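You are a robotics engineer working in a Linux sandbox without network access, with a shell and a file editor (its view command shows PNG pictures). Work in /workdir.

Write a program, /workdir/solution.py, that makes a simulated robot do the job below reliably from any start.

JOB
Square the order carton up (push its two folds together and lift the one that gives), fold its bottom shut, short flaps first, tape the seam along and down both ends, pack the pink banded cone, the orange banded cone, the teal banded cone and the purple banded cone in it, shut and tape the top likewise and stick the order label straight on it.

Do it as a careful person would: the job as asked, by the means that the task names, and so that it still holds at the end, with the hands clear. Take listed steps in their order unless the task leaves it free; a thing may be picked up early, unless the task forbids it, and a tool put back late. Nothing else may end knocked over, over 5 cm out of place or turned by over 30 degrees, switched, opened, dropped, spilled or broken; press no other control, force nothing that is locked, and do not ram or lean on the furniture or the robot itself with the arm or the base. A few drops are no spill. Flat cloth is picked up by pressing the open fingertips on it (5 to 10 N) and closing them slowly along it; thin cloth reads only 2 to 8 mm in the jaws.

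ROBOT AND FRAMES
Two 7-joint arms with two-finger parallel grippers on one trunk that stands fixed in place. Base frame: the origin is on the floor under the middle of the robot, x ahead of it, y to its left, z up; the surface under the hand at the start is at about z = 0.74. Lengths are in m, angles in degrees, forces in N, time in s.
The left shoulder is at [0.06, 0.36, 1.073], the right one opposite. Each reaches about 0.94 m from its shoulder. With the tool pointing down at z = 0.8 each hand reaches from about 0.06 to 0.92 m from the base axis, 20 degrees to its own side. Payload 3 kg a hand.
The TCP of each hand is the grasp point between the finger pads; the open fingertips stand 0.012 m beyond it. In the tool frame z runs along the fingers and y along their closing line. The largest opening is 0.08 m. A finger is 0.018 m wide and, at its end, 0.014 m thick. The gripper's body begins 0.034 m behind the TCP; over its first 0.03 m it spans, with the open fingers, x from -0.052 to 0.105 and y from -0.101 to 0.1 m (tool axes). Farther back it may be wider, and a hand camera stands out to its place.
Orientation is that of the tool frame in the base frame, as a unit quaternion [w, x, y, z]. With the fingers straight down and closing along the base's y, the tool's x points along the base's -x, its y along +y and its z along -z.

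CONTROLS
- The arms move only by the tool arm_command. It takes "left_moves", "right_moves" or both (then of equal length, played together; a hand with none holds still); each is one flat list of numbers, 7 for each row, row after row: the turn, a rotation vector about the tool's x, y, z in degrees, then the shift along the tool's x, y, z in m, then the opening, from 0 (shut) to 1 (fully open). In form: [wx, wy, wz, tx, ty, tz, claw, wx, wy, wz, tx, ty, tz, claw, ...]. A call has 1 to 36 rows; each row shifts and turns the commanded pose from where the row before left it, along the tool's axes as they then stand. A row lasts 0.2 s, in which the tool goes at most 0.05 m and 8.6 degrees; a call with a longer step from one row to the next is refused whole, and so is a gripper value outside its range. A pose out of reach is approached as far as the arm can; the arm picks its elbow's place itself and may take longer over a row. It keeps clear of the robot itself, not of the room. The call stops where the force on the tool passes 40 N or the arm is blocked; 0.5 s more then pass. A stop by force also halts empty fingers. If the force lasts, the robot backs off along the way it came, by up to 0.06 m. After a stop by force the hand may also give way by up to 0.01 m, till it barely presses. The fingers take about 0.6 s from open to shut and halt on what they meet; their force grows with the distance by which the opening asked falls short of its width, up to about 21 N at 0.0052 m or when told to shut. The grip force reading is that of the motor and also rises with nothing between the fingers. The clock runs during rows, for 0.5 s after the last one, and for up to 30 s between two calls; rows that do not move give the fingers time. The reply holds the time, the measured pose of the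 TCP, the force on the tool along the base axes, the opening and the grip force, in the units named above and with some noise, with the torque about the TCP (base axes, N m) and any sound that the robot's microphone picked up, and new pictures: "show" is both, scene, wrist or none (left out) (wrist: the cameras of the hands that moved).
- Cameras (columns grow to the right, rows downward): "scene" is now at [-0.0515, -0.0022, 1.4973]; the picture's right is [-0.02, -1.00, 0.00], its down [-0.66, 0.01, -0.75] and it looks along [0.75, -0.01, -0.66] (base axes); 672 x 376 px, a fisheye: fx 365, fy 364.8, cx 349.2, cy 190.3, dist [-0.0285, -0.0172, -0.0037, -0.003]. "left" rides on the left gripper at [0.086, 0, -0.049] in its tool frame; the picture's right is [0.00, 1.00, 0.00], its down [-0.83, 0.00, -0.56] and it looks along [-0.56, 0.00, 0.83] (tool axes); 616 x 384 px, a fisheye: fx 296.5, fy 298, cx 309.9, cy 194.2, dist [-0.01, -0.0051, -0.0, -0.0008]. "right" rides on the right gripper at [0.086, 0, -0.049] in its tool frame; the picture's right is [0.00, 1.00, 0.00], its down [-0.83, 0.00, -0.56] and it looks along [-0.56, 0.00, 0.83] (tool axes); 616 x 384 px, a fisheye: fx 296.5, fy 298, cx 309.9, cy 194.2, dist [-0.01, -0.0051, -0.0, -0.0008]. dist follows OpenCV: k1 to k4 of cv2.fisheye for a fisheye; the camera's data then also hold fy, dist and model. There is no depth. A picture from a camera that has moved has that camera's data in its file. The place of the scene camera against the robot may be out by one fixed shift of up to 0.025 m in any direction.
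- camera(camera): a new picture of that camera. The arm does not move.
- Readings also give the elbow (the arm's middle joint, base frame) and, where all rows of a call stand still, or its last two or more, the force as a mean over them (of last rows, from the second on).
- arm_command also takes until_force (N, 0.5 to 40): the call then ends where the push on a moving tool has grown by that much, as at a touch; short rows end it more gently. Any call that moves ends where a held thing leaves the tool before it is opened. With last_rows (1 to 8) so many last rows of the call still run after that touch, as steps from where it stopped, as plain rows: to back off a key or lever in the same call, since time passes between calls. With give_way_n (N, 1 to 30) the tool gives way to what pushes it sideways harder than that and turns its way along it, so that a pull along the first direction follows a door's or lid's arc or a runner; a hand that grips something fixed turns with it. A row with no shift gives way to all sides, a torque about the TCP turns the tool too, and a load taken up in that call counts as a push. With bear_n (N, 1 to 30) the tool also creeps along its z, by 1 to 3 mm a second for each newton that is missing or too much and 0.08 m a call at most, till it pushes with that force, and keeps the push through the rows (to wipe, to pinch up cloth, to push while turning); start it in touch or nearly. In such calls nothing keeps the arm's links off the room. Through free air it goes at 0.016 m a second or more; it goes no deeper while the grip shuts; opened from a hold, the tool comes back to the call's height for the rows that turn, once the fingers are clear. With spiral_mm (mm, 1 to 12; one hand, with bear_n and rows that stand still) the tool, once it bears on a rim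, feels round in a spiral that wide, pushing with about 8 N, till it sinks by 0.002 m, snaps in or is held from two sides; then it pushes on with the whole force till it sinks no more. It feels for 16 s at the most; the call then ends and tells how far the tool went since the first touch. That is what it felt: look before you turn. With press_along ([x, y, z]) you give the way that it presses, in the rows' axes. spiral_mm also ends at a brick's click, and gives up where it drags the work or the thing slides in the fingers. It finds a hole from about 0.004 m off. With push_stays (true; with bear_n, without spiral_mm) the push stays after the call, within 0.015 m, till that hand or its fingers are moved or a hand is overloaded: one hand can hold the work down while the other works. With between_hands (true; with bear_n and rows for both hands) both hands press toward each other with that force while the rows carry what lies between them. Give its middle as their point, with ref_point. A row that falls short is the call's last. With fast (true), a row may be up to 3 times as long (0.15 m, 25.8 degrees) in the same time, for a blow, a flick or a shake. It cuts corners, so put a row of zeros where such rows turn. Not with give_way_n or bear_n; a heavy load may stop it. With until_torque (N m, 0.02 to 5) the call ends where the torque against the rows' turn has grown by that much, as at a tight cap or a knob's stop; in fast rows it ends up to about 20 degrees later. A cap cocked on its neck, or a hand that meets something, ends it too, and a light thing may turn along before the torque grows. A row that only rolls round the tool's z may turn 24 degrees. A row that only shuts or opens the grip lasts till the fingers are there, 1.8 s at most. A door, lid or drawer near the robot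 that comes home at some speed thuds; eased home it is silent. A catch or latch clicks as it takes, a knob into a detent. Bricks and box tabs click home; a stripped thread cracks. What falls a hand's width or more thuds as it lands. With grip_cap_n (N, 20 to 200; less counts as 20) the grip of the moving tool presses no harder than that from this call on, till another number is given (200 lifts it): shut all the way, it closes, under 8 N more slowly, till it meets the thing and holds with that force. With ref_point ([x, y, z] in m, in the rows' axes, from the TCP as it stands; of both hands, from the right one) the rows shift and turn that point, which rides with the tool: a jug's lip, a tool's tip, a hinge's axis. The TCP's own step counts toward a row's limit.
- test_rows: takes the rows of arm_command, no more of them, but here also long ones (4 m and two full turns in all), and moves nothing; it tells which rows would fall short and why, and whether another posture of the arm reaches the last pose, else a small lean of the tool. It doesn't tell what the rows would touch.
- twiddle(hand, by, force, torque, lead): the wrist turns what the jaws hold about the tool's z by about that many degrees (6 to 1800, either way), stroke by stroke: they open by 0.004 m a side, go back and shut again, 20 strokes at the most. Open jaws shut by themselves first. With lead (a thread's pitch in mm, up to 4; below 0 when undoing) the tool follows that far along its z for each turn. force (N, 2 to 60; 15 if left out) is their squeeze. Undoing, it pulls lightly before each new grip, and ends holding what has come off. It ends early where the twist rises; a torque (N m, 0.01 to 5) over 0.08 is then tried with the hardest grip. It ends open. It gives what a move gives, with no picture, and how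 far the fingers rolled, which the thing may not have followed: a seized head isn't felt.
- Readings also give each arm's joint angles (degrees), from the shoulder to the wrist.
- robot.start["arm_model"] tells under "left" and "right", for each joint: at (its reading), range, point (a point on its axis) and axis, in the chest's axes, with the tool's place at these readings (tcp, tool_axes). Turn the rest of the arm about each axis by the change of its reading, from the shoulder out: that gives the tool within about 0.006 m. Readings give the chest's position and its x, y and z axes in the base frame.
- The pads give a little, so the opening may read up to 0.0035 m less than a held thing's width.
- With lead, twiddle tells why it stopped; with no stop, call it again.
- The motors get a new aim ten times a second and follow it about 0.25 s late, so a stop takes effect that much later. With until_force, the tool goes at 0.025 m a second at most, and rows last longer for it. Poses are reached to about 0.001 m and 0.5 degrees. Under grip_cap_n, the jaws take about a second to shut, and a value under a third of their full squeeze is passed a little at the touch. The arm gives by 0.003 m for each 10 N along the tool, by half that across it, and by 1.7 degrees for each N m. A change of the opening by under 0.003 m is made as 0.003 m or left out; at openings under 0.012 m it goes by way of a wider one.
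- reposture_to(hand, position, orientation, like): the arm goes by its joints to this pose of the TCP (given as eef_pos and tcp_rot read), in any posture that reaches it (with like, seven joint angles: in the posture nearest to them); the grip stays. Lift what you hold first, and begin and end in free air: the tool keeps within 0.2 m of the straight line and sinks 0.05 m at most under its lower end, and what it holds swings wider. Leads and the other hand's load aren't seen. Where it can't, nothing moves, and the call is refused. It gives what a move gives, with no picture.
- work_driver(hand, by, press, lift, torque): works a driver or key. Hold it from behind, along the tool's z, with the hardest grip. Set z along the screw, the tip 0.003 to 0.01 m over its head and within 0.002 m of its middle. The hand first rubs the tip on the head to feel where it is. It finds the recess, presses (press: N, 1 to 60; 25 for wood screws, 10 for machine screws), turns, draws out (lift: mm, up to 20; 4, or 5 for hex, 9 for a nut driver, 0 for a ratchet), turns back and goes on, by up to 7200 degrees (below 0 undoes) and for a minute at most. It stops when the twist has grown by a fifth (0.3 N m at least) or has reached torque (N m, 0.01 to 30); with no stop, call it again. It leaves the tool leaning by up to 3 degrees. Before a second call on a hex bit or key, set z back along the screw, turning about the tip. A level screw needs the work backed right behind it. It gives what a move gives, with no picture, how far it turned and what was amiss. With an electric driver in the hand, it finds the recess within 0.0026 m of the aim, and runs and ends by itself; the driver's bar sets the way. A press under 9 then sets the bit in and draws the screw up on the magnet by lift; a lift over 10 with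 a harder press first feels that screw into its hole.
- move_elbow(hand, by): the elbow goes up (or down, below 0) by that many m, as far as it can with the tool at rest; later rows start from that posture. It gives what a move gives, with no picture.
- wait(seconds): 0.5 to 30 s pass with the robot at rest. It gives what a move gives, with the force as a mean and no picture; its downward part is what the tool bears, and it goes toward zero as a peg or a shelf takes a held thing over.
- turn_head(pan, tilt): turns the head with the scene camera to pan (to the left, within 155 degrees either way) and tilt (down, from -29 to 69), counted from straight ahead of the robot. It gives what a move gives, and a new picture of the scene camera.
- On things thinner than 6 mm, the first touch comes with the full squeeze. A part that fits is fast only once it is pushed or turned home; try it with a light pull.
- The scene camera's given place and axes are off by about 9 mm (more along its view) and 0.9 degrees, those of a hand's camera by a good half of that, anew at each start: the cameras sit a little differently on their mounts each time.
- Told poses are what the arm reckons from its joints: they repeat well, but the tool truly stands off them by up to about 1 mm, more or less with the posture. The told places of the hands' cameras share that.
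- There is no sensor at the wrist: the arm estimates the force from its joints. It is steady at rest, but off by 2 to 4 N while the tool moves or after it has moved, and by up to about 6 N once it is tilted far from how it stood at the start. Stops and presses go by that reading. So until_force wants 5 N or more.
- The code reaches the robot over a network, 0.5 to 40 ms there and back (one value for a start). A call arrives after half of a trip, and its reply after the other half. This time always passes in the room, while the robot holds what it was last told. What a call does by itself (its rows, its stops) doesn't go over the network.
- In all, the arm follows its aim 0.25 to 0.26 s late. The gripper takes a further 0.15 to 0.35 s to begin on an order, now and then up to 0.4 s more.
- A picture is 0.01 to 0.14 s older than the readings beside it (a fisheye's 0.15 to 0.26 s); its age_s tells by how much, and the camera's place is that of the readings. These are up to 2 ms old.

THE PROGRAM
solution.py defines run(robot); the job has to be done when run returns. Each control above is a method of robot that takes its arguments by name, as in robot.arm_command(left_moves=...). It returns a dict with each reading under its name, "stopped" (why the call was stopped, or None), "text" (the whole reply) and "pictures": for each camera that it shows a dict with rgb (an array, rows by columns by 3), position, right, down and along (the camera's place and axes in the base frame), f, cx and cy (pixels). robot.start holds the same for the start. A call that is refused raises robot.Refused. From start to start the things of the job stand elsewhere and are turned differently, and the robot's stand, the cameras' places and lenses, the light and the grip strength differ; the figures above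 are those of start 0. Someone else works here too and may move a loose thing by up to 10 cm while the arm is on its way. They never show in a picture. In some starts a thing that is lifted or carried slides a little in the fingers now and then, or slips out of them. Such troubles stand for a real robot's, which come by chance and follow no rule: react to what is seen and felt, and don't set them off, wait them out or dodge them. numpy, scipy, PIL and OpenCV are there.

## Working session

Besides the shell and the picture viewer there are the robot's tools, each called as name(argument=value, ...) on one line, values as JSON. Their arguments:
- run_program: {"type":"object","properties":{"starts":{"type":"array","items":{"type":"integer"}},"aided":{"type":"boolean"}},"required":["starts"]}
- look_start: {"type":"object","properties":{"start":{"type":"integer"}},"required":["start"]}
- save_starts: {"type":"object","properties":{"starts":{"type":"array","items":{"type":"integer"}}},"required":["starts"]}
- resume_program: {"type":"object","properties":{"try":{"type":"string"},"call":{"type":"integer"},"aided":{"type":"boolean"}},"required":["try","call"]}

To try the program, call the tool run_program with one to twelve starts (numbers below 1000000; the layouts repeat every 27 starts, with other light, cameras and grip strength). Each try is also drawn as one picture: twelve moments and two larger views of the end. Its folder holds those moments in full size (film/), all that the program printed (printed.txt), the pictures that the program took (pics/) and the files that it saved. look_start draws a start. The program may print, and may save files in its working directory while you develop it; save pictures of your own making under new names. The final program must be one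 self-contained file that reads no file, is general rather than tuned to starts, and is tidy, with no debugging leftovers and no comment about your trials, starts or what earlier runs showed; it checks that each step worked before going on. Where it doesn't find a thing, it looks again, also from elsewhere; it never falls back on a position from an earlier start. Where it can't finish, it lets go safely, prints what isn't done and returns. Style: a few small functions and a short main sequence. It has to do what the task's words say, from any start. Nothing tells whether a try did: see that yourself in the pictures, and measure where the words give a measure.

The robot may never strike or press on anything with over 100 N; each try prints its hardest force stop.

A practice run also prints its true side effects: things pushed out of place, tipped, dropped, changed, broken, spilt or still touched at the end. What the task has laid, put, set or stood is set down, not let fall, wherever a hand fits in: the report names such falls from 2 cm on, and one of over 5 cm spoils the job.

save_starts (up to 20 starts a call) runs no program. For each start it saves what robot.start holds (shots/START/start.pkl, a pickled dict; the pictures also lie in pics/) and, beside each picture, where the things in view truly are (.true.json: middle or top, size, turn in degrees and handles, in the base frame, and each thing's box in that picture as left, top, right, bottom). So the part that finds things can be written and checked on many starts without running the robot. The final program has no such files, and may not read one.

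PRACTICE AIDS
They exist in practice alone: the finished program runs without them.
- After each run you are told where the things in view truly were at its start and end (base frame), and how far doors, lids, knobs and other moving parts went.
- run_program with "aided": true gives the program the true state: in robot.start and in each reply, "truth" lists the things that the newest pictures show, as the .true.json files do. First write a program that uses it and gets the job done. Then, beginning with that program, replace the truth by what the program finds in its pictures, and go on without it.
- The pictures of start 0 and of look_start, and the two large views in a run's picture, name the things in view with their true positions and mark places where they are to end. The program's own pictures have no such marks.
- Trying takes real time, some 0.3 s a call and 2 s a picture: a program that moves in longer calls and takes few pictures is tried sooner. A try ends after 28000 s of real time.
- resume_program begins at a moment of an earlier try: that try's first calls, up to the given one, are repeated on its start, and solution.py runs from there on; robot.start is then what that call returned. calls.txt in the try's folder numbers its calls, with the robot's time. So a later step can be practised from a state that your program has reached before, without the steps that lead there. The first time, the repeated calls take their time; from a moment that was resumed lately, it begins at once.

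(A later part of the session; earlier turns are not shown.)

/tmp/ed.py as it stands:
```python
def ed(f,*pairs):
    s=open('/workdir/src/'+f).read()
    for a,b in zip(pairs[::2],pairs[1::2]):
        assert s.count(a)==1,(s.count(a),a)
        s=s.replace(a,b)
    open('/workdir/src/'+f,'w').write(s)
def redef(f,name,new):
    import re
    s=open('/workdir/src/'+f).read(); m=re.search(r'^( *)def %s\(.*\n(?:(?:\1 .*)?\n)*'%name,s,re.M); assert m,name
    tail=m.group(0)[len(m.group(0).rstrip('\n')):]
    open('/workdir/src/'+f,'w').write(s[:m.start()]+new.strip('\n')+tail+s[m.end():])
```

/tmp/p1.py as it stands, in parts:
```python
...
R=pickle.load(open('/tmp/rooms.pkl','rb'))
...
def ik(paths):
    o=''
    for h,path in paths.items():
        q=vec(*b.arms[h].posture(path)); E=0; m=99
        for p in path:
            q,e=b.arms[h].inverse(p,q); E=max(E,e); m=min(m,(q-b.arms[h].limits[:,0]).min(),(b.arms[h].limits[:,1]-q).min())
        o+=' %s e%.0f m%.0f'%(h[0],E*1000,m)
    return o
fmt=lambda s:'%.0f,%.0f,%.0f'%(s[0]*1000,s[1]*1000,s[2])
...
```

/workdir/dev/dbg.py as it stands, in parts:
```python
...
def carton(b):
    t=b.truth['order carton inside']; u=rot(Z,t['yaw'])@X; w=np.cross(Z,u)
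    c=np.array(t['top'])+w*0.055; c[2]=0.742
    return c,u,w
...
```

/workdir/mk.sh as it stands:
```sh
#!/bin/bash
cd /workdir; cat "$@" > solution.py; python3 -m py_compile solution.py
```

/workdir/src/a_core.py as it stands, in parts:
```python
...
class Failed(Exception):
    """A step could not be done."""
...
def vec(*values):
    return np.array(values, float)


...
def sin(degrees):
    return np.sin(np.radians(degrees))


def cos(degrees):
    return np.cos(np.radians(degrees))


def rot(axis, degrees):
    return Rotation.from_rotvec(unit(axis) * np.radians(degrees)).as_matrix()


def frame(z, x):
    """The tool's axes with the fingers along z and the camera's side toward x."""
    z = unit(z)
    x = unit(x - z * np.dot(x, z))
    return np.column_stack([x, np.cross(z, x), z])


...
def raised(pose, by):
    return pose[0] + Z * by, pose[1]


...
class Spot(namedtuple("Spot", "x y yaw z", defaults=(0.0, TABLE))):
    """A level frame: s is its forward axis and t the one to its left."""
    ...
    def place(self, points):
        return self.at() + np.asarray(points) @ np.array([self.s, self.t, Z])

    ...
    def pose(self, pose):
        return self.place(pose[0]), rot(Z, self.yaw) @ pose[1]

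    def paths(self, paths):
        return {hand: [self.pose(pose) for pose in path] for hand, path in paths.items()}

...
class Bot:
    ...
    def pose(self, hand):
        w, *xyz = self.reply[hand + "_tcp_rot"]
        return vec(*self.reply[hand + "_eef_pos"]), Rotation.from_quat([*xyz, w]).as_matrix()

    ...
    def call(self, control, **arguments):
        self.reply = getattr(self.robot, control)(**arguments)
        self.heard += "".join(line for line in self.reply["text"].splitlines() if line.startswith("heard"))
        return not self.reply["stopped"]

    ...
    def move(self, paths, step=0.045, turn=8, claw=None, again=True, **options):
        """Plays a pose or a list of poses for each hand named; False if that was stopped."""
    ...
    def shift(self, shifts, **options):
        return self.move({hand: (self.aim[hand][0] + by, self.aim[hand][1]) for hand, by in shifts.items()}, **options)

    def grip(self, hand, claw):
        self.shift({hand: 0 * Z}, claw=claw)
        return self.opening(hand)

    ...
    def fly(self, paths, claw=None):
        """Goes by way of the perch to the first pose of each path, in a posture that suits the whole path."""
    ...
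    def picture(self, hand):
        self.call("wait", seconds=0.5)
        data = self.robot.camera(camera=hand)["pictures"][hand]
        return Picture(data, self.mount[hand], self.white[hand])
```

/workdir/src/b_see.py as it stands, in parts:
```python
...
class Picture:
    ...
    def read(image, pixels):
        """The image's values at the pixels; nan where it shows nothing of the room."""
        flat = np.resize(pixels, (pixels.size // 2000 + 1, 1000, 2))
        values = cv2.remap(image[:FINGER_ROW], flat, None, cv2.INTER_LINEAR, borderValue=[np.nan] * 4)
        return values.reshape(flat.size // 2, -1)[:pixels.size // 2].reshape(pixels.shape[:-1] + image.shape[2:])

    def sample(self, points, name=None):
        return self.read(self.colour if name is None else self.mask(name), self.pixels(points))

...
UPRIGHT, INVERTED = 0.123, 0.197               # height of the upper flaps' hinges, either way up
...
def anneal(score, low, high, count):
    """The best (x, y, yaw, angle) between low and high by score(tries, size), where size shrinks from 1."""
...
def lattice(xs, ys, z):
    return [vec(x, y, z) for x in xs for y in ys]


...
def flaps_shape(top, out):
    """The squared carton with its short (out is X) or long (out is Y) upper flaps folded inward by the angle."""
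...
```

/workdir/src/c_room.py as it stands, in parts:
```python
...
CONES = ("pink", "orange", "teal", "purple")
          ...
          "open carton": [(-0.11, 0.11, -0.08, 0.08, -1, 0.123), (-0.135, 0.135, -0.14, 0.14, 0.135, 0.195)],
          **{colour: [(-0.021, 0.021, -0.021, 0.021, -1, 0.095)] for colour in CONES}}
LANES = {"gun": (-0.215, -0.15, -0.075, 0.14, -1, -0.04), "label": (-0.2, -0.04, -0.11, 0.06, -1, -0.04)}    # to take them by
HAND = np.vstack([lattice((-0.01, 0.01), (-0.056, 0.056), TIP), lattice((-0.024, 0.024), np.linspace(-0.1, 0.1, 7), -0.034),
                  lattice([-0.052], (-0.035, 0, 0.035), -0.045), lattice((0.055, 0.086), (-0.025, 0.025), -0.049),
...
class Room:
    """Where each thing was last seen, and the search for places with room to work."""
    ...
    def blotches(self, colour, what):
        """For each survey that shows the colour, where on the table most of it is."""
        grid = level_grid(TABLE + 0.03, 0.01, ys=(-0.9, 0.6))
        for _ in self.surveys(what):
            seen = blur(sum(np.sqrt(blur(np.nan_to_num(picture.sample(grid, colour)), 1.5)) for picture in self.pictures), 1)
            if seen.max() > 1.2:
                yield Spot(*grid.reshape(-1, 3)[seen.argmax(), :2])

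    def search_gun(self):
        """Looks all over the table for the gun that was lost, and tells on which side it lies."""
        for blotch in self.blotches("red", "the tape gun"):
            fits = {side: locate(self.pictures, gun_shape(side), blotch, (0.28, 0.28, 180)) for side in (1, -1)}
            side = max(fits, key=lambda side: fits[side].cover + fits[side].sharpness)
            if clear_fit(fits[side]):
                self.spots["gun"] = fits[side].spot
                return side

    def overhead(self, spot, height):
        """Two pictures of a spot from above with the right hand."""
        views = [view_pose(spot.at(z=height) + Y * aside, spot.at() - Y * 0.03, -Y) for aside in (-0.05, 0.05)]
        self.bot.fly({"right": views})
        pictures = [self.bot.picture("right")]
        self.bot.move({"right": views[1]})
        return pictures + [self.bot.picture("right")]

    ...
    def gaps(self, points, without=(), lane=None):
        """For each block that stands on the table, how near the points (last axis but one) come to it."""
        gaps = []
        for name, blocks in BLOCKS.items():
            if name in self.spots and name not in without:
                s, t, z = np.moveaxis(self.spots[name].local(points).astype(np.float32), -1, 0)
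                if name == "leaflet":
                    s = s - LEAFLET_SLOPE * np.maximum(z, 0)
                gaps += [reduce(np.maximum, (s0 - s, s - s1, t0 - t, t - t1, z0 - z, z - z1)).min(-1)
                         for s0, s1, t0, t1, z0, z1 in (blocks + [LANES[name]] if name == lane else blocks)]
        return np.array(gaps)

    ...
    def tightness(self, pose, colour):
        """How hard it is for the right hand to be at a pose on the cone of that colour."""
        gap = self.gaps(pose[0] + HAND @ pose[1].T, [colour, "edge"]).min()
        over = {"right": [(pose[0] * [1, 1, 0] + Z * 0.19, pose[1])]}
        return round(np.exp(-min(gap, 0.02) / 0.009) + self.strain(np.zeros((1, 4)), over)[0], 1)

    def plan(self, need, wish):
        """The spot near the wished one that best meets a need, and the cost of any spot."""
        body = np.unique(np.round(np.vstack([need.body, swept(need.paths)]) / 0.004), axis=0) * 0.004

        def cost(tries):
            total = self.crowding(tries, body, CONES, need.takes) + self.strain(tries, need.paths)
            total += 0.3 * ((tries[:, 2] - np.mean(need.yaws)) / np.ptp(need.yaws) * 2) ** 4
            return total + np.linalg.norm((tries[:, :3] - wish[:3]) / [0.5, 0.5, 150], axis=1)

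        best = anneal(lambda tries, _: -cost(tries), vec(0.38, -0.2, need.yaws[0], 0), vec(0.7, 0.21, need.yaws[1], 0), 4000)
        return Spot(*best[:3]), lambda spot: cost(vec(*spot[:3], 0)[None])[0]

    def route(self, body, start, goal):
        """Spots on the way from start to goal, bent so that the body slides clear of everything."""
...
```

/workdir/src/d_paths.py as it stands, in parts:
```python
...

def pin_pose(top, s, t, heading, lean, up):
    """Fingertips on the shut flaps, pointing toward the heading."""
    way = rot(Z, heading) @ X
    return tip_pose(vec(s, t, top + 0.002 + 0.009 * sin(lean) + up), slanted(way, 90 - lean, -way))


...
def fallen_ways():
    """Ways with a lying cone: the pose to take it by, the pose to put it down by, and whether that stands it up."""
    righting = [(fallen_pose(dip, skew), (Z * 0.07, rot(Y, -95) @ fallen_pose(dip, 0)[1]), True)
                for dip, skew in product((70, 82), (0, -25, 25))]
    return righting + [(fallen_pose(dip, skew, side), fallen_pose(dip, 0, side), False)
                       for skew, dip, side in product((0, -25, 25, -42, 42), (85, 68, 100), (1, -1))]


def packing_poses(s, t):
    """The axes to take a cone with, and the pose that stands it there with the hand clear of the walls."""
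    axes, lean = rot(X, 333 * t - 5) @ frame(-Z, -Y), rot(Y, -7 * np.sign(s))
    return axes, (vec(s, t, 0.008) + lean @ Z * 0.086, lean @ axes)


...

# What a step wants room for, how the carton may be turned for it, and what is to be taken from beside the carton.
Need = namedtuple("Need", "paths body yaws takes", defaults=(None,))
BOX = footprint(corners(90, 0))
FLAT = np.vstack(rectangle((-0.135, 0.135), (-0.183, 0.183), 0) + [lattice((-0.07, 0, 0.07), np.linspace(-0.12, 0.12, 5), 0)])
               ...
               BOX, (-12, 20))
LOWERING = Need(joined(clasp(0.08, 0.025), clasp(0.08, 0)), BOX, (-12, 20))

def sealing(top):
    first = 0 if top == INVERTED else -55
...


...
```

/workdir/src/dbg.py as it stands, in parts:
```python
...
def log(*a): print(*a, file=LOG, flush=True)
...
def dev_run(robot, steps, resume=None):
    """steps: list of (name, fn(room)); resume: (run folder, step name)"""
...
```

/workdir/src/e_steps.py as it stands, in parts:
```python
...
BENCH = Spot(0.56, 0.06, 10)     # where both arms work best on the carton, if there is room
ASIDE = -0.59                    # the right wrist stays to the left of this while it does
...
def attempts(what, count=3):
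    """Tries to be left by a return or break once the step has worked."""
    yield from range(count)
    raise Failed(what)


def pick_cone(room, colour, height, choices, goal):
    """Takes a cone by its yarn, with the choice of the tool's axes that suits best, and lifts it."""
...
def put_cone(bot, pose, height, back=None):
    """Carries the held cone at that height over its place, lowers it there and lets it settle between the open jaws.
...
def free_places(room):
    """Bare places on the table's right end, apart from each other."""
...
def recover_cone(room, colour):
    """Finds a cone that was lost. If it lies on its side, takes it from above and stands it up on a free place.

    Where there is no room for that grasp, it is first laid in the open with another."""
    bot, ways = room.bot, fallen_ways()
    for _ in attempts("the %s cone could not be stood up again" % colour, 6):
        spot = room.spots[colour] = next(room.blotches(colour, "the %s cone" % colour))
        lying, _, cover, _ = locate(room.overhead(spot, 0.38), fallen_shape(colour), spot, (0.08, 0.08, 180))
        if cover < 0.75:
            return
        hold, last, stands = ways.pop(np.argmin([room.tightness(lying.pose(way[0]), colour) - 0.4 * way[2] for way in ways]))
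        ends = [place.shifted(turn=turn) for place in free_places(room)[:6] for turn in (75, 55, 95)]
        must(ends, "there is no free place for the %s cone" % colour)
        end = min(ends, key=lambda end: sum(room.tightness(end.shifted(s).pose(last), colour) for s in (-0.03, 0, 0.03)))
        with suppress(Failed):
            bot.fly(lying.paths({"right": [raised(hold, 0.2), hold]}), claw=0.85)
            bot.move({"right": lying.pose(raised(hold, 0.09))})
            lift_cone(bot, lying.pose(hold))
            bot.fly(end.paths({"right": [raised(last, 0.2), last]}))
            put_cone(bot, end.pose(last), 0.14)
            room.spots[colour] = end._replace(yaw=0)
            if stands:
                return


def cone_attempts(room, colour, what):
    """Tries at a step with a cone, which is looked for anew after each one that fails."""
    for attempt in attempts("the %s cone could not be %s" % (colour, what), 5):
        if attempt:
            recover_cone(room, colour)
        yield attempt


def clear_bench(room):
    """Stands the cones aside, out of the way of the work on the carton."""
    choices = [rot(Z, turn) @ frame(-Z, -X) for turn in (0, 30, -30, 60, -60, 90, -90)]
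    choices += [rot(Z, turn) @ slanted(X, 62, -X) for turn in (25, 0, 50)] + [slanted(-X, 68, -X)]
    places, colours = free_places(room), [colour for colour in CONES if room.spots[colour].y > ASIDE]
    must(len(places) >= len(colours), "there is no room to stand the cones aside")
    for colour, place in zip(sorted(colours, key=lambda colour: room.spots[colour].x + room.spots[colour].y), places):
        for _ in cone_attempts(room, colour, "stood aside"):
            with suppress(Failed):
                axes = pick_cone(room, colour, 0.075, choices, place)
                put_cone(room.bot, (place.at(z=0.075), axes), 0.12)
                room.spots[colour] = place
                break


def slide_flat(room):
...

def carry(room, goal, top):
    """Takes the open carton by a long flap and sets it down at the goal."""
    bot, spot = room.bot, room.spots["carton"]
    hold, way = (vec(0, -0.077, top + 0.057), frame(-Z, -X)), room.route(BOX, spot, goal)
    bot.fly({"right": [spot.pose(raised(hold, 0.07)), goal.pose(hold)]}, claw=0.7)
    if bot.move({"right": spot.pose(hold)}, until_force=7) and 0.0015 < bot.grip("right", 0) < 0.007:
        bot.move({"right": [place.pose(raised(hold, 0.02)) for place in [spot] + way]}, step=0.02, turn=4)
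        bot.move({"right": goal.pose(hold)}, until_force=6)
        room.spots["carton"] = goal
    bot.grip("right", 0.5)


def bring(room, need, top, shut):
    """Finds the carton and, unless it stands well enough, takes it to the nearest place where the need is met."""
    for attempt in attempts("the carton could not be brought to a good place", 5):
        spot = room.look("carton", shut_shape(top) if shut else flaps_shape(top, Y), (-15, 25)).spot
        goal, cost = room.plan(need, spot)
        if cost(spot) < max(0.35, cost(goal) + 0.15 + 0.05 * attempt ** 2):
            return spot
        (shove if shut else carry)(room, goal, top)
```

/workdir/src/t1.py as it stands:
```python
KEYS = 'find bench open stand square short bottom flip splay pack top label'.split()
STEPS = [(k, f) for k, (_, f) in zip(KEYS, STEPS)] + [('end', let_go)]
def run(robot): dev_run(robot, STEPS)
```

```bash
cd /workdir && cp -r src dev/src_112 && cat /tmp/lib.py | head -20; python3 - <<'E'
exec(open('/tmp/ed.py').read())
ed('c_room.py','''          **{colour: [(-0.021, 0.021, -0.021, 0.021, -1, 0.095)] for colour in CONES}}
LANES = {"gun": (-0.215, -0.15, -0.075, 0.14, -1, -0.04), "label": (-0.2, -0.04, -0.11, 0.06, -1, -0.04)}    # to take them by
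''','''          "lost cone": [(-0.03, 0.03, -0.03, 0.03, -1, 0.04)],
          **{colour: [(-0.021, 0.021, -0.021, 0.021, -1, 0.095)] for colour in CONES}}
# The room that a hand needs to take a thing from beside the carton.
LANES = {"gun": (-0.215, -0.15, -0.075, 0.14, -1, -0.04), "label": (-0.2, -0.04, -0.11, 0.06, -1, -0.04),
         "lost cone": (-0.13, 0.13, -0.15, 0.15, -1, -0.04)}
''','''        best = anneal(lambda tries, _: -cost(tries), vec(0.38, -0.2, need.yaws[0], 0), vec(0.7, 0.21, need.yaws[1], 0), 4000)
''','''        low, high = vec(0.38, -0.2, need.yaws[0], 0), vec(0.7, need.leftmost, need.yaws[1], 0)
        best = anneal(lambda tries, _: -cost(tries), low, high, 4000)
''')
ed('d_paths.py','''# What a step wants room for, how the carton may be turned for it, and what is to be taken from beside the carton.
Need = namedtuple("Need", "paths body yaws takes", defaults=(None,))
''','''# What a step wants room for, how the carton may be turned for it, what is to be taken from beside the carton,
# and how far to the left the carton may stand.
Need = namedtuple("Need", "paths body yaws takes leftmost", defaults=(None, 0.21))
''','''def pin_pose(top''','''def flap_grip(top, angle, gap=0.0):
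    """The jaws round the right long flap, which is folded inward by that angle."""
    along = Z * cos(angle) + Y * sin(angle)
    return vec(0, -0.077, top) + (0.057 + gap) * along, frame(-along, -X)


def pin_pose(top''','''LOWERING = Need(''','''MAKING_WAY = Need({"right": [flap_grip(UPRIGHT, -50)]}, np.vstack([BOX, *lattice((-0.135, 0.135), (-0.135, 0.135), 0.18)]),
                  (-20, 30), "lost cone", 0.34)
LOWERING = Need(''')
redef('e_steps.py','carry','''
def carry(room, goal, top):
    """Takes the open carton by a long flap and sets it down at the goal."""
    bot, spot = room.bot, room.spots["carton"]
    hold, ready, way = flap_grip(top, room.angle), flap_grip(top, room.angle, 0.07), room.route(BOX, spot, goal)
    bot.fly({"right": [spot.pose(ready), goal.pose(hold)]}, claw=0.7)
    if bot.move({"right": spot.pose(hold)}, until_force=7) and 0.0015 < bot.grip("right", 0) < 0.007:
        bot.move({"right": [place.pose(raised(hold, 0.02)) for place in [spot] + way]}, step=0.02, turn=4)
        bot.move({"right": goal.pose(hold)}, until_force=6)
        room.spots["carton"] = goal
    bot.grip("right", 0.5)
    bot.shift({"right": -0.04 * bot.aim["right"][1][:, 2]})
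''')
ed('e_steps.py','flaps_shape(top, Y), (-15, 25)).spot','flaps_shape(top, Y), (-70, 25)).spot')
E
grep -n "def shut_shape" -A8 src/b_see.py; grep -n "def flaps_shape" -A22 src/b_see.py
cat > /tmp/mw.py <<'E'
import os; os.environ['OMP_NUM_THREADS']=os.environ['OPENBLAS_NUM_THREADS']='1'
_n=__name__; __name__='x'; exec(open('/tmp/p1.py').read()); __name__=_n
import multiprocessing
def one(n):
    S=R[n]; room=Room(b); room.spots={k:Spot(*v) for k,v in S.items() if k not in CONES}
    c,_=room.plan(sealing(UPRIGHT),BENCH); out=[]; rng=np.random.default_rng(int(n))
    for k in range(6):
        while 1:
            p=c.at(rng.uniform(-.1,.2),rng.uniform(-.2,-.11)); yaw=rng.uniform(-180,180); ly=Spot(*p[:2],yaw)
            if room.gaps(ly.place([[-.04,0,.02],[0,0,.02],[.045,0,.02]]),['edge']).min()>.02 and p[0]>room.spots['edge'].x+.03: break
        room.spots['lost cone']=Spot(*p[:2],c.yaw)
        g,cost=room.plan(MAKING_WAY,c); way=room.route(BOX,c,g)
        real=room.gaps(g.place(MAKING_WAY.body),['lost cone']).min(); wayg=min(room.gaps(w.place(BOX),['lost cone']).min() for w in way); wayc=min(room.gaps(w.place(BOX))[-1] for w in way)
        del room.spots['lost cone']
        T=[]
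        for at in (c,g,None):
            if at: room.spots['open carton']=at
            T.append(min(room.tightness(ly.pose(w[0]),'pink') for w in fallen_ways())); room.spots.pop('open carton',0)
        out.append('%2s c %s cone %s -> %s cost %.1f real %.0f way %.0f cone %.0f tight %s %s'%(n,fmt(c),fmt(ly),fmt(g),cost(g),real*1000,wayg*1000,wayc*1000,np.array(T),ik(g.paths(MAKING_WAY.paths))) + (' <<<' if real<0 or wayg<-.005 or T[1]>max(T[2],.5)+.3 else ''))
    return out
with multiprocessing.Pool(2) as P: O=sum(P.map(one,sorted(R,key=int),1),[])
open('/tmp/mw.txt','w').write('\n'.join(O)); print(len(O)); print('\n'.join(o for o in O if '<<<' in o))
E
time python3 /tmp/mw.py; head -12 /tmp/mw.txt
```

```text
import pickle, glob, sys, time, os
os.chdir('/workdir'); sys.path.append('/workdir')
for f in sorted(glob.glob('/workdir/src/[a-z]_*.py')): exec(compile(open(f).read(), f, 'exec'))
np.set_printoptions(precision=4, suppress=True, linewidth=200)
from mont import mont

def loadp(f, b=None):
    d = pickle.load(open(f, 'rb')); h = d['hand']; p = Picture(d['data'], d['mount'] if b is None else b.mount[h], d.get('white', 0) if b is None else b.white[h]); p.truth = d['truth']; p.hand = h; return p
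class Fake:
    def __init__(s): s.mount = {h: np.zeros(6) for h in SIDE}; s.white = {}
def bgr(a): return np.ascontiguousarray(np.clip(np.nan_to_num(a), 0, 255).astype(np.uint8)[..., ::-1])
def draw(p, items, k=1):
    im = cv2.resize(bgr(p.data['rgb']), None, fx=k, fy=k, interpolation=cv2.INTER_CUBIC)
    for shape, spot in items:
        for l in shape.lines: cv2.polylines(im, [np.int32(((p.pixels(spot.place(l)) + .5) * k - .5) * 16)], False, (0, 255, 0), 1, cv2.LINE_AA, 4)
    return im
301:def shut_shape(top):
302-    """The carton with its upper flaps shut."""
303-    card, lines = walls(90, top)
304-    rim = corners(90, top + 0.001, 0.001)
305-    return lambda _: Shape(card, lines + outline(*rim, rim[0]))
306-
307-
308-def stuck_shape(_):
309-    """The label on the carton's top."""
288:def flaps_shape(top, out):
289-    """The squared carton with its short (out is X) or long (out is Y) upper flaps folded inward by the angle."""
290-    def shape(angle):
291-        (card, lines), rim = walls(90, top), corners(90, top + 0.001, 0.001)
292-        lines = lines + outline(*rim, rim[0], piece=0.07)
293-        for way in (out, -out):
294-            hinge = way * [0.107, 0.077, 0] + Z * (top - 0.004 * abs(way[0]))
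295-            along, flap = np.cross(Z, way) * [0.104, 0.073, 0], FLAP * (Z * cos(angle) - way * sin(angle))
296-            lines = lines + outline(hinge + along + flap, hinge - along + flap, piece=0.025)
297-        return Shape(card, lines)
298-    return shape
299-
300-
301-def shut_shape(top):
302-    """The carton with its upper flaps shut."""
303-    card, lines = walls(90, top)
304-    rim = corners(90, top + 0.001, 0.001)
305-    return lambda _: Shape(card, lines + outline(*rim, rim[0]))
306-
307-
308-def stuck_shape(_):
309-    """The label on the carton's top."""
310-    white = lattice((-0.05, -0.038, 0, 0.025, 0.05), (-0.032, 0.032), UPRIGHT + 0.003)
162
 7 c 590,20,20 cone 714,-62,99 -> 613,62,16 cost 0.1 real 39 way 20 cone 20 tight [9.4 5.6 0.1]  r e0 m60 <<<
 7 c 590,20,20 cone 691,-61,105 -> 613,69,15 cost 0.1 real 39 way 20 cone 14 tight [38.3  4.5  0.1]  r e0 m61 <<<
 0 c 518,3,12 cone 452,-142,149 -> 525,143,11 cost 0.3 real 56 way 47 cone 33 tight [8.7 0.1 0.1]  r e0 m53
 0 c 518,3,12 cone 498,-127,15 -> 519,147,12 cost 0.3 real 48 way 47 cone 29 tight [22.   0.1  0.1]  r e0 m54
 0 c 518,3,12 cone 543,-158,-170 -> 514,106,12 cost 0.2 real 43 way 43 cone 65 tight [1.2 0.1 0.1]  r e0 m48
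 0 c 518,3,12 cone 487,-147,53 -> 514,130,10 cost 0.3 real 45 way 45 cone 45 tight [5.2 0.1 0.1]  r e0 m49
 0 c 518,3,12 cone 588,-105,156 -> 519,149,12 cost 0.3 real 48 way 47 cone 27 tight [12.8  0.1  0.1]  r e0 m54
 0 c 518,3,12 cone 557,-141,-64 -> 513,120,12 cost 0.3 real 43 way 43 cone 53 tight [0.7 0.3 0.3]  r e0 m49
 1 c 527,30,16 cone 475,-123,14 -> 517,170,10 cost 0.3 real 48 way 42 cone 39 tight [5.5 0.1 0.1]  r e0 m54
 1 c 527,30,16 cone 562,-95,-71 -> 520,174,14 cost 0.3 real 48 way 43 cone 36 tight [2.2 1.  1. ]  r e0 m57
 1 c 527,30,16 cone 538,-151,90 -> 511,137,8 cost 0.2 real 45 way 39 cone 80 tight [2.8 0.1 0.1]  r e0 m47
 1 c 527,30,16 cone 555,-125,173 -> 509,148,9 cost 0.3 real 42 way 40 cone 60 tight [3.1 0.1 0.1]  r e0 m49
 1 c 527,30,16 cone 562,-153,169 -> 506,117,8 cost 0.2 real 40 way 38 cone 86 tight [0.6 0.1 0.1]  r e0 m45
 1 c 527,30,16 cone 484,-141,-15 -> 514,145,7 cost 0.3 real 49 way 40 cone 57 tight [0.1 0.1 0.1]  r e0 m48
real	0m45.485s
user	1m21.768s
sys	0m4.104s
```

```bash
cd /workdir && python3 - <<'E'
exec(open('/tmp/ed.py').read())
ed('c_room.py','''LANES = {"gun": (-0.215, -0.15, -0.075, 0.14, -1, -0.04), "label": (-0.2, -0.04, -0.11, 0.06, -1, -0.04)}''' if 0 else '''LANES = {"gun": (-0.215, -0.15, -0.075, 0.14, -1, -0.04), "label": (-0.2, -0.04, -0.11, 0.06, -1, -0.04),
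         "lost cone": (-0.13, 0.13, -0.15, 0.15, -1, -0.04)}
''','''LANES = {"gun": [(-0.215, -0.15, -0.075, 0.14, -1, -0.04)], "label": [(-0.2, -0.04, -0.11, 0.06, -1, -0.04)],
         "lost cone": [(-half, half, -half, half, -1, -0.047) for half in (0.08, 0.11, 0.14)]}
''','(blocks + [LANES[name]] if name','(blocks + LANES[name] if name')
E
sed -i 's/for k in range(6)/for k in range(12)/; s/wayc=min(room.gaps(w.place(BOX))\[-1\]/wayc=min(room.gaps(w.place(BOX))[-1]/' /tmp/mw.py; time python3 /tmp/mw.py; awk '{print $9}' /tmp/mw.txt | sort -n | tail -3;  awk '{print $11}' /tmp/mw.txt | sort -n | head -3; awk '{print $13}' /tmp/mw.txt | sort -n | head -3; awk '{print $15}' /tmp/mw.txt | sort -n | head -3; grep -o "r e.*" /tmp/mw.txt | sort | uniq -c | sort -k4 | head -3; grep -v " e0 " /tmp/mw.txt | head
```

```text
324

0.7
0.7
0.8
7
10
10
7
10
10
11
12
14
      4 r e0 m22
      4 r e0 m23
      4 r e0 m24
real	1m16.894s
user	2m23.877s
sys	0m3.502s
```

```bash
cd /workdir && python3 - <<'E'
exec(open('/tmp/ed.py').read())
s=open('src/e_steps.py').read()
a=s.index('def cone_attempts'); b=s.index('def clear_bench')
open('src/e_steps.py','w').write(s[:a]+s[b:])
ed('e_steps.py','''    places, colours = free_places(room), [colour for colour in CONES if room.spots[colour].y > ASIDE]
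''','''    places, colours = free_places(room), [name for name, spot in room.spots.items() if name in CONES and spot.y > ASIDE]
''','''        for _ in cone_attempts(room, colour, "stood aside"):
''','''        for _ in attempts("the %s cone could not be stood aside" % colour, 5):
''','''                room.spots[colour] = place
                break
''','''                room.spots[colour] = place
                break
            recover_cone(room, colour)
''','''        spot = room.spots[colour] = next(room.blotches(colour, "the %s cone" % colour))
''','''        spot = room.spots[colour] = room.search_cone(colour)
''')
ed('c_room.py','''    def search_gun(self):''','''    def search_cone(self, colour):
        return next(self.blotches(colour, "the %s cone" % colour))

    def search_gun(self):''')
redef('f_seal.py','pack','''
def regain_cone(room, colour):
    """Stands a cone that was lost in packing aside again, with the carton taken out of the way meanwhile."""
    room.spots["lost cone"] = room.search_cone(colour)._replace(yaw=room.spots["carton"].yaw)
    room.spots["open carton"] = bring(room, MAKING_WAY, UPRIGHT, shut=False)
    del room.spots["lost cone"]
    recover_cone(room, colour)
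    clear_bench(room)
    del room.spots["open carton"]
    bring(room, sealing(UPRIGHT), UPRIGHT, shut=False)


def pack(room, colour, place):
    """Stands a cone at that place (s, t) in the carton, and looks whether it is in."""
    (axes, pose), inside = packing_poses(*place), lattice(np.linspace(-0.1, 0.1, 51), np.linspace(-0.07, 0.07, 36), UPRIGHT)
    for _ in attempts("the %s cone could not be packed" % colour, 5):
        spot = room.spots["carton"]
        with suppress(Failed):
            held = pick_cone(room, colour, 0.086, [rot(Z, spot.yaw) @ axes], spot)
            put_cone(room.bot, spot.pose(pose), 0.21, back=(room.spots[colour].at(z=0.086), held))
        if min(np.nansum(picture.sample(spot.place(inside), colour)) for picture in room.overhead(spot, 0.45)) > 12:
            del room.spots[colour]
            return
        regain_cone(room, colour)
''')
E
grep -n "cone_attempts" src/*.py; ./mk.sh src/[a-z]_*.py src/dbg.py src/t1.py; cat /tmp/evs.sh
```

```text
#!/bin/bash
for r in /workdir/runs/$1_start*; do r=${r##*/}; echo "== $r $(head -3 /workdir/runs/$r/printed.txt | cut -c1-200)"; /tmp/ev.sh $r "" "taped.*False" | grep -vE "swing_up.*changed by|MOVED stick_label|carry.*changed by|open_out/press" | uniq | cut -c1-170 | head -${2:-14}; done
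```

run_program(starts=[4055,4057])

```text
start 4055: the program ran to its end; ended at 1357 s after 830 calls; force stops 0; side effects: none; picture: runs/113_start4055/film.png
truly, at the start (base frame, m): pink banded cone middle [0.436, -0.171, 0.787], turned -152.0 degrees; order carton inside top [0.605, 0.129, 0.818], turned -115.0 degrees; orange banded cone middle [0.512, -0.219, 0.787], turned -71.0 degrees; teal banded cone middle [0.622, -0.351, 0.787], turned -22.0 degrees; purple banded cone middle [0.731, -0.286, 0.787], turned 11.0 degrees; order label middle [0.737, -0.144, 0.815], turned -112.0 degrees; order carton left wall middle [0.667, 0.133, 0.748], turned to 2.0 degrees (shut 90.0, open 0.0); order carton left bottom flap middle [0.581, 0.173, 0.748], turned to 0.0 degrees (shut 90.0, open 0.0); order carton left top flap middle [0.753, 0.092, 0.748], turned to 0.0 degrees (shut 90.0, open 0.0); order carton front bottom flap middle [0.565, 0.148, 0.742], turned to 0.0 degrees (shut 90.0, open 0.0); order carton front top flap middle [0.744, 0.064, 0.742], turned to 0.0 degrees (shut 90.0, open 0.0); order carton back wall middle [0.591, -0.03, 0.751], turned to 178.0 degrees (shut 90.0, open 0.0); order carton back bottom flap middle [0.501, 0.012, 0.751], turned to 0.0 degrees (shut 90.0, open 0.0); order carton right wall middle [0.578, -0.057, 0.744], turned to 2.0 degrees (shut 90.0, open 0.0); order carton right top flap middle [0.664, -0.098, 0.744], turned to -0.0 degrees (shut 90.0, open 0.0); order carton back top flap middle [0.68, -0.072, 0.751], turned to 0.0 degrees (shut 90.0, open 0.0)
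truly, at the end (base frame, m): order carton middle [0.502, 0.162, 0.802], turned 6.0 degrees; order label middle [0.515, 0.049, 0.865], turned -85.0 degrees; order carton front top flap middle [0.506, 0.124, 0.863], turned to 90.2 degrees (shut 90.0, open 0.0); order carton right top flap middle [0.577, 0.094, 0.859], turned to 90.0 degrees (shut 90.0, open 0.0); order carton left top flap middle [0.441, 0.077, 0.859], turned to 90.0 degrees (shut 90.0, open 0.0); order carton back top flap middle [0.511, 0.047, 0.863], turned to 90.3 degrees (shut 90.0, open 0.0); order carton left wall middle [0.403, 0.073, 0.802], turned to 91.2 degrees (shut 90.0, open 0.0); red tape gun middle [0.589, 0.386, 0.769], turned 1.0 degrees
truly, parts that move: order carton left wall turns from 90 (shut) to 0 (open) degrees: 2 at the start, 2 to 135 on the way, 91.2 at the end; order carton left bottom flap turns from 90 (shut) to 0 (open) degrees: 0 at the start, 0 to 98.6 on the way, 89.7 at the end; order carton left top flap turns from 90 (shut) to 0 (open) degrees: 0 at the start, -24.2 to 90.6 on the way, 90 at the end; order carton front bottom flap turns from 90 (shut) to 0 (open) degrees: 0 at the start, 0 to 90.4 on the way, 90 at the end; order carton front top flap turns from 90 (shut) to 0 (open) degrees: 0 at the start, -48.6 to 90.4 on the way, 90.2 at the end; order carton back wall turns from 90 (shut) to 0 (open) degrees: 178 at the start, 45 to 178 on the way, 88.8 at the end; order carton back bottom flap turns from 90 (shut) to 0 (open) degrees: 0 at the start, -14.5 to 90.3 on the way, 90 at the end; order carton right wall turns from 90 (shut) to 0 (open) degrees: 2 at the start, 2 to 135 on the way, 91.2 at the end

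start 4057: the program ran to its end; ended at 1425 s after 807 calls; force stops 0; side effects: none; picture: runs/113_start4057/film.png
truly, at the start (base frame, m): pink banded cone middle [0.88, -0.23, 0.787], turned 104.0 degrees; order carton inside top [0.584, 0.044, 0.818], turned -77.0 degrees; orange banded cone middle [0.635, -0.274, 0.787], turned -136.0 degrees; teal banded cone middle [0.554, -0.25, 0.787], turned -117.0 degrees; purple banded cone middle [0.653, -0.453, 0.787], turned -73.0 degrees; order label middle [0.783, -0.354, 0.815], turned -102.0 degrees; order carton left bottom flap middle [0.538, 0.065, 0.748], turned to 0.0 degrees (shut 90.0, open 0.0); order carton front bottom flap middle [0.541, 0.034, 0.742], turned to 0.0 degrees (shut 90.0, open 0.0); order carton back bottom flap middle [0.574, -0.112, 0.751], turned to 0.0 degrees (shut 90.0, open 0.0); order carton left wall middle [0.631, 0.085, 0.748], turned to 2.0 degrees (shut 90.0, open 0.0); label feeder middle [0.808, -0.359, 0.777], turned -102.0 degrees; order carton back wall middle [0.67, -0.09, 0.751], turned to 178.0 degrees (shut 90.0, open 0.0); order carton right wall middle [0.677, -0.12, 0.744], turned to 2.0 degrees (shut 90.0, open 0.0)
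truly, at the end (base frame, m): order carton middle [0.568, 0.094, 0.802], turned 19.0 degrees; order label middle [0.609, -0.011, 0.865], turned -72.0 degrees; order carton front top flap middle [0.58, 0.058, 0.863], turned to 90.2 degrees (shut 90.0, open 0.0); order carton back top flap middle [0.601, -0.016, 0.863], turned to 90.3 degrees (shut 90.0, open 0.0); order carton left top flap middle [0.526, -0.002, 0.859], turned to 90.0 degrees (shut 90.0, open 0.0); order carton right top flap middle [0.655, 0.044, 0.859], turned to 90.0 degrees (shut 90.0, open 0.0)
truly, parts that move: order carton left bottom flap turns from 90 (shut) to 0 (open) degrees: 0 at the start, 0 to 103 on the way, 89.7 at the end; order carton front bottom flap turns from 90 (shut) to 0 (open) degrees: 0 at the start, -1.3 to 90.4 on the way, 90 at the end; order carton back bottom flap turns from 90 (shut) to 0 (open) degrees: 0 at the start, -22.3 to 90.4 on the way, 90 at the end; order carton left wall turns from 90 (shut) to 0 (open) degrees: 2 at the start, 2 to 135 on the way, 91.5 at the end; order carton back wall turns from 90 (shut) to 0 (open) degrees: 178 at the start, 45 to 178 on the way, 88.5 at the end; order carton right wall turns from 90 (shut) to 0 (open) degrees: 2 at the start, 2 to 135 on the way, 91.5 at the end; order carton back top flap turns from 90 (shut) to 0 (open) degrees: 0 at the start, -48.3 to 90.4 on the way, 90.3 at the end; order carton left top flap turns from 90 (shut) to 0 (open) degrees: 0 at the start, -23.9 to 90.5 on the way, 90 at the end
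```

```bash
cd /workdir && for r in 113_start4055 113_start4057; do echo == $r; sed -n '/===== pack/,/===== top/p' runs/$r/log.txt | grep -E "bring|carry|recover|plan|AGAIN|STOP|heard|SHORT" | cut -c1-190; done
```

```text
== 113_start4055
[606 989] pack/put_cone | r 518,-44,835 e0,0,3 a0 F-2,0,0 o32 STOP stopped in row 2 (right hand): the force on the tool changed by as muc
== 113_start4057
[499 899] pick_cone/lift_cone | r 653,-600,942 e0,0,1 a0 F-1,-1,-1 o23 STOP stopped in row 3 (right hand): the held thing left the tool; the comma
  fit bring/look [75, 76] card 590,19,20.3 a-49 c0.99 s0.54 guess 590,18,20.5
  plan regain_cone/bring 611,19,15.0 cost 0.08 here 0.26
[560 980] recover_cone/overhead | r 609,-642,1041 e-1,-1,-1 a0 F-1,-3,1 o80 
  fit regain_cone/recover_cone [83, 84] teal white 607,-649,-133.6 a0 c0.99 s0.72 guess 610,-630,0.0
[566 994] regain_cone/recover_cone | r 592,-665,848 e0,1,0 a0 F0,-1,1 o68 
[567 998] recover_cone/lift_cone | r 591,-664,758 e0,1,0 a0 F0,-2,2 o68 
[568 1000] recover_cone/lift_cone | r 591,-664,758 e0,1,0 a0 F0,-3,3 o34 
[569 1001] recover_cone/lift_cone | r 592,-664,873 e0,1,0 a0 F1,-1,0 o34 
[573 1012] recover_cone/put_cone | r 714,-599,950 e0,1,0 a0 F0,-1,2 o34 
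[574 1013] recover_cone/put_cone | r 714,-600,858 e0,0,0 a0 F1,-1,2 o34 
[575 1016] recover_cone/put_cone | r 714,-600,813 e0,0,4 a0 F0,-2,4 o34 STOP stopped in row 2 (right hand): the force on the tool changed by as muc
[576 1017] recover_cone/put_cone | r 714,-600,813 e0,0,0 a0 F0,-2,4 o48 
[577 1018] recover_cone/put_cone | r 714,-600,813 e0,0,0 a0 F0,-2,4 o64 
[578 1020] recover_cone/put_cone | r 714,-599,952 e0,0,-1 a0 F-1,-1,2 o64 
  fit bring/look [85, 86] card 590,19,20.4 a-50 c0.99 s0.54 guess 590,19,20.3
  plan regain_cone/bring 590,16,20.7 cost 0.88 here 0.89
AGAIN the teal cone could not be packed
```

```bash
cd /workdir && cat > /tmp/t_pack.py <<'E'
_put = put_cone; DONE = set()
def put_cone(bot, pose, height, back=None):
    f = sys._getframe(1)
    if f.f_code.co_name == 'pack' and f.f_locals['colour'] not in DONE:
        colour, spot = f.f_locals['colour'], f.f_locals['spot']; DONE.add(colour)
        rng = np.random.default_rng(int(abs(spot.x) * 1e6) + len(DONE))
        over = raised(pose, height); up = raised(bot.aim['right'], over[0][2] - bot.aim['right'][0][2])
        p = spot.at(rng.uniform(0, .07), -rng.uniform(0.15, 0.19), 0.304 - (len(DONE) % 2) * 0.0)
        bot.move({'right': [up, (p, over[1])]}); bot.grip('right', 0.85); bot.call('wait', seconds=2); bot.grip('right', 0); bot.move({'right': over})
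        log('DROPPED', colour, fmt(spot), p); raise Failed('x')
    return _put(bot, pose, height, back)
KEYS = 'find bench open stand square short bottom flip splay pack top label'.split()
STEPS = [(k, f) for k, (_, f) in zip(KEYS, STEPS)] + [('end', let_go)]
def run(robot): dev_run(robot, STEPS)
E
./mk.sh src/[a-z]_*.py src/dbg.py /tmp/t_pack.py
```

```text
(no output)
```

run_program(starts=[4055,4057,4054], aided=true)

```text
start 4055: the program ran to its end; ended at 1603 s after 1002 calls; force stops 0; side effects: order cone was dropped, not set down; picture: runs/114_start4055/film.png
truly, at the start (base frame, m): pink banded cone middle [0.436, -0.171, 0.787], turned -152.0 degrees; order carton inside top [0.605, 0.129, 0.818], turned -115.0 degrees; orange banded cone middle [0.512, -0.219, 0.787], turned -71.0 degrees; teal banded cone middle [0.622, -0.351, 0.787], turned -22.0 degrees; purple banded cone middle [0.731, -0.286, 0.787], turned 11.0 degrees; order label middle [0.737, -0.144, 0.815], turned -112.0 degrees; order carton left wall middle [0.667, 0.133, 0.748], turned to 2.0 degrees (shut 90.0, open 0.0); order carton left bottom flap middle [0.581, 0.173, 0.748], turned to 0.0 degrees (shut 90.0, open 0.0); order carton left top flap middle [0.753, 0.092, 0.748], turned to 0.0 degrees (shut 90.0, open 0.0); order carton front bottom flap middle [0.565, 0.148, 0.742], turned to 0.0 degrees (shut 90.0, open 0.0); order carton front top flap middle [0.744, 0.064, 0.742], turned to 0.0 degrees (shut 90.0, open 0.0); order carton back wall middle [0.591, -0.03, 0.751], turned to 178.0 degrees (shut 90.0, open 0.0); order carton back bottom flap middle [0.501, 0.012, 0.751], turned to 0.0 degrees (shut 90.0, open 0.0); order carton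 right wall middle [0.578, -0.057, 0.744], turned to 2.0 degrees (shut 90.0, open 0.0); order carton right top flap middle [0.664, -0.098, 0.744], turned to -0.0 degrees (shut 90.0, open 0.0); order carton back top flap middle [0.68, -0.072, 0.751], turned to 0.0 degrees (shut 90.0, open 0.0)
truly, at the end (base frame, m): order carton middle [0.496, 0.213, 0.802], turned 18.0 degrees; pink banded cone middle [0.514, 0.189, 0.793], turned -101.0 degrees; order carton inside top [0.52, 0.14, 0.748], turned 18.0 degrees; orange banded cone middle [0.497, 0.151, 0.793], turned 146.0 degrees; teal banded cone middle [0.674, -0.087, 0.758], turned -43.0 degrees; order label middle [0.737, -0.144, 0.815], turned -112.0 degrees; label feeder middle [0.761, -0.154, 0.777], turned -112.0 degrees; order carton back top flap middle [0.546, 0.038, 0.888], turned to -48.6 degrees (shut 90.0, open 0.0); order carton back wall middle [0.537, 0.065, 0.803], turned to 87.6 degrees (shut 90.0, open 0.0); order carton back bottom flap middle [0.526, 0.101, 0.742], turned to 90.0 degrees (shut 90.0, open 0.0); order carton right wall middle [0.618, 0.172, 0.802], turned to 92.4 degrees (shut 90.0, open 0.0); order carton right top flap middle [0.633, 0.177, 0.894], turned to -24.2 degrees (shut 90.0, open 0.0); order carton right bottom flap middle [0.581, 0.162, 0.746], turned to 89.8 degrees (shut 90.0, open 0.0); order carton left bottom flap middle [0.452, 0.116, 0.746], turned to 89.8 degrees (shut 90.0, open 0.0); order carton front bottom flap middle [0.508, 0.177, 0.742], turned to 90.1 degrees (shut 90.0, open 0.0); order carton left wall middle [0.415, 0.106, 0.802], turned to 92.4 degrees (shut 90.0, open 0.0)
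truly, parts that move: order carton left wall turns from 90 (shut) to 0 (open) degrees: 2 at the start, 2 to 135 on the way, 92.4 at the end; order carton left bottom flap turns from 90 (shut) to 0 (open) degrees: 0 at the start, 0 to 100 on the way, 89.8 at the end; order carton left top flap turns from 90 (shut) to 0 (open) degrees: 0 at the start, -24.7 to 0 on the way, -24.6 at the end; order carton front bottom flap turns from 90 (shut) to 0 (open) degrees: 0 at the start, -1.5 to 90.4 on the way, 90.1 at the end; order carton front top flap turns from 90 (shut) to 0 (open) degrees: 0 at the start, -48.6 to 2.6 on the way, -48.2 at the end; order carton back wall turns from 90 (shut) to 0 (open) degrees: 178 at the start, 45 to 178 on the way, 87.6 at the end; order carton back bottom flap turns from 90 (shut) to 0 (open) degrees: 0 at the start, -14.1 to 90.3 on the way, 90 at the end; order carton right wall turns from 90 (shut) to 0 (open) degrees: 2 at the start, 2 to 135 on the way, 92.4 at the end
FAILED pack Failed('the teal cone could not be stood up again')

start 4057: the program ran to its end; ended at 997 s after 575 calls; force stops 0; side effects: none; picture: runs/114_start4057/film.png
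truly, at the start (base frame, m): pink banded cone middle [0.88, -0.23, 0.787], turned 104.0 degrees; order carton inside top [0.584, 0.044, 0.818], turned -77.0 degrees; orange banded cone middle [0.635, -0.274, 0.787], turned -136.0 degrees; teal banded cone middle [0.554, -0.25, 0.787], turned -117.0 degrees; purple banded cone middle [0.653, -0.453, 0.787], turned -73.0 degrees; order label middle [0.783, -0.354, 0.815], turned -102.0 degrees; order carton left bottom flap middle [0.538, 0.065, 0.748], turned to 0.0 degrees (shut 90.0, open 0.0); order carton front bottom flap middle [0.541, 0.034, 0.742], turned to 0.0 degrees (shut 90.0, open 0.0); order carton back bottom flap middle [0.574, -0.112, 0.751], turned to 0.0 degrees (shut 90.0, open 0.0); order carton left wall middle [0.631, 0.085, 0.748], turned to 2.0 degrees (shut 90.0, open 0.0); label feeder middle [0.808, -0.359, 0.777], turned -102.0 degrees; order carton back wall middle [0.67, -0.09, 0.751], turned to 178.0 degrees (shut 90.0, open 0.0); order carton right wall middle [0.677, -0.12, 0.744], turned to 2.0 degrees (shut 90.0, open 0.0)
truly, at the end (base frame, m): order carton middle [0.601, 0.102, 0.907], turned 18.0 degrees; pink banded cone middle [0.532, -0.794, 0.787], turned -34.0 degrees; orange banded cone middle [0.584, -0.7, 0.787], turned -136.0 degrees; teal banded cone middle [0.654, -0.6, 0.787], turned -117.0 degrees; purple banded cone middle [0.543, -0.6, 0.787], turned -73.0 degrees; order label middle [0.783, -0.354, 0.815], turned -102.0 degrees; order carton front top flap middle [0.622, 0.038, 0.967], turned to -47.5 degrees (shut 90.0, open 0.0); order carton left top flap middle [0.518, -0.046, 0.873], turned to -23.5 degrees (shut 90.0, open 0.0); order carton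 front bottom flap middle [0.588, 0.141, 0.847], turned to 90.1 degrees (shut 90.0, open 0.0); order carton left wall middle [0.506, 0.039, 0.836], turned to 92.4 degrees (shut 90.0, open 0.0); order carton right top flap middle [0.75, 0.031, 0.872], turned to -24.0 degrees (shut 90.0, open 0.0); order carton right wall middle [0.709, 0.106, 0.836], turned to 92.4 degrees (shut 90.0, open 0.0)
truly, parts that move: order carton left bottom flap turns from 90 (shut) to 0 (open) degrees: 0 at the start, 0 to 97.5 on the way, 89.8 at the end; order carton front bottom flap turns from 90 (shut) to 0 (open) degrees: 0 at the start, -1.5 to 90.4 on the way, 90.1 at the end; order carton back bottom flap turns from 90 (shut) to 0 (open) degrees: 0 at the start, -22.4 to 90.3 on the way, 90 at the end; order carton left wall turns from 90 (shut) to 0 (open) degrees: 2 at the start, 2 to 135 on the way, 92.4 at the end; order carton back wall turns from 90 (shut) to 0 (open) degrees: 178 at the start, 45 to 178 on the way, 87.6 at the end; order carton right wall turns from 90 (shut) to 0 (open) degrees: 2 at the start, 2 to 135 on the way, 92.4 at the end; order carton back top flap turns from 90 (shut) to 0 (open) degrees: 0 at the start, -119 to 2.6 on the way, -62.9 at the end; order carton left top flap turns from 90 (shut) to 0 (open) degrees: 0 at the start, -24 to 0 on the way, -23.5 at the end
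FAILED pack Failed('the carton is not to be seen as it should be')

start 4054: the program ran to its end; ended at 2117 s after 1309 calls; force stops 0; side effects: none; picture: runs/114_start4054/film.png
truly, at the start (base frame, m): pink banded cone middle [0.603, -0.298, 0.787], turned -167.0 degrees; order carton inside top [0.559, 0.003, 0.818], turned -55.0 degrees; orange banded cone middle [0.528, -0.409, 0.787], turned 29.0 degrees; teal banded cone middle [0.474, -0.309, 0.787], turned -25.0 degrees; purple banded cone middle [0.708, -0.437, 0.787], turned -36.0 degrees; order label middle [0.716, -0.272, 0.815], turned -93.0 degrees; order carton left bottom flap middle [0.509, 0.004, 0.748], turned to 0.0 degrees (shut 90.0, open 0.0); order carton front bottom flap middle [0.523, -0.022, 0.742], turned to 0.0 degrees (shut 90.0, open 0.0)
truly, at the end (base frame, m): order carton middle [0.502, 0.092, 0.802], turned 13.0 degrees; order label middle [0.532, -0.018, 0.865], turned -78.0 degrees; order carton front top flap middle [0.51, 0.055, 0.863], turned to 90.2 degrees (shut 90.0, open 0.0); order carton back top flap middle [0.525, -0.021, 0.863], turned to 90.3 degrees (shut 90.0, open 0.0); order carton right top flap middle [0.584, 0.034, 0.859], turned to 90.0 degrees (shut 90.0, open 0.0); order carton left top flap middle [0.451, 0.0, 0.859], turned to 90.0 degrees (shut 90.0, open 0.0); order carton back wall middle [0.534, -0.058, 0.802], turned to 88.7 degrees (shut 90.0, open 0.0); red tape gun middle [0.638, 0.273, 0.769], turned 2.0 degrees
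truly, parts that move: order carton left bottom flap turns from 90 (shut) to 0 (open) degrees: 0 at the start, 0 to 96.3 on the way, 89.7 at the end; order carton front bottom flap turns from 90 (shut) to 0 (open) degrees: 0 at the start, -1.4 to 90.3 on the way, 90 at the end; order carton back bottom flap turns from 90 (shut) to 0 (open) degrees: 0 at the start, -20.5 to 90.3 on the way, 90 at the end; order carton back wall turns from 90 (shut) to 0 (open) degrees: 178 at the start, 45 to 178 on the way, 88.7 at the end; order carton left wall turns from 90 (shut) to 0 (open) degrees: 2 at the start, 2 to 135 on the way, 91.3 at the end; order carton back top flap turns from 90 (shut) to 0 (open) degrees: 0 at the start, -56.8 to 90.4 on the way, 90.3 at the end; order carton left top flap turns from 90 (shut) to 0 (open) degrees: 0 at the start, -23 to 91.5 on the way, 90 at the end; order carton front top flap turns from 90 (shut) to 0 (open) degrees: 0 at the start, -49.2 to 90.4 on the way, 90.2 at the end
```

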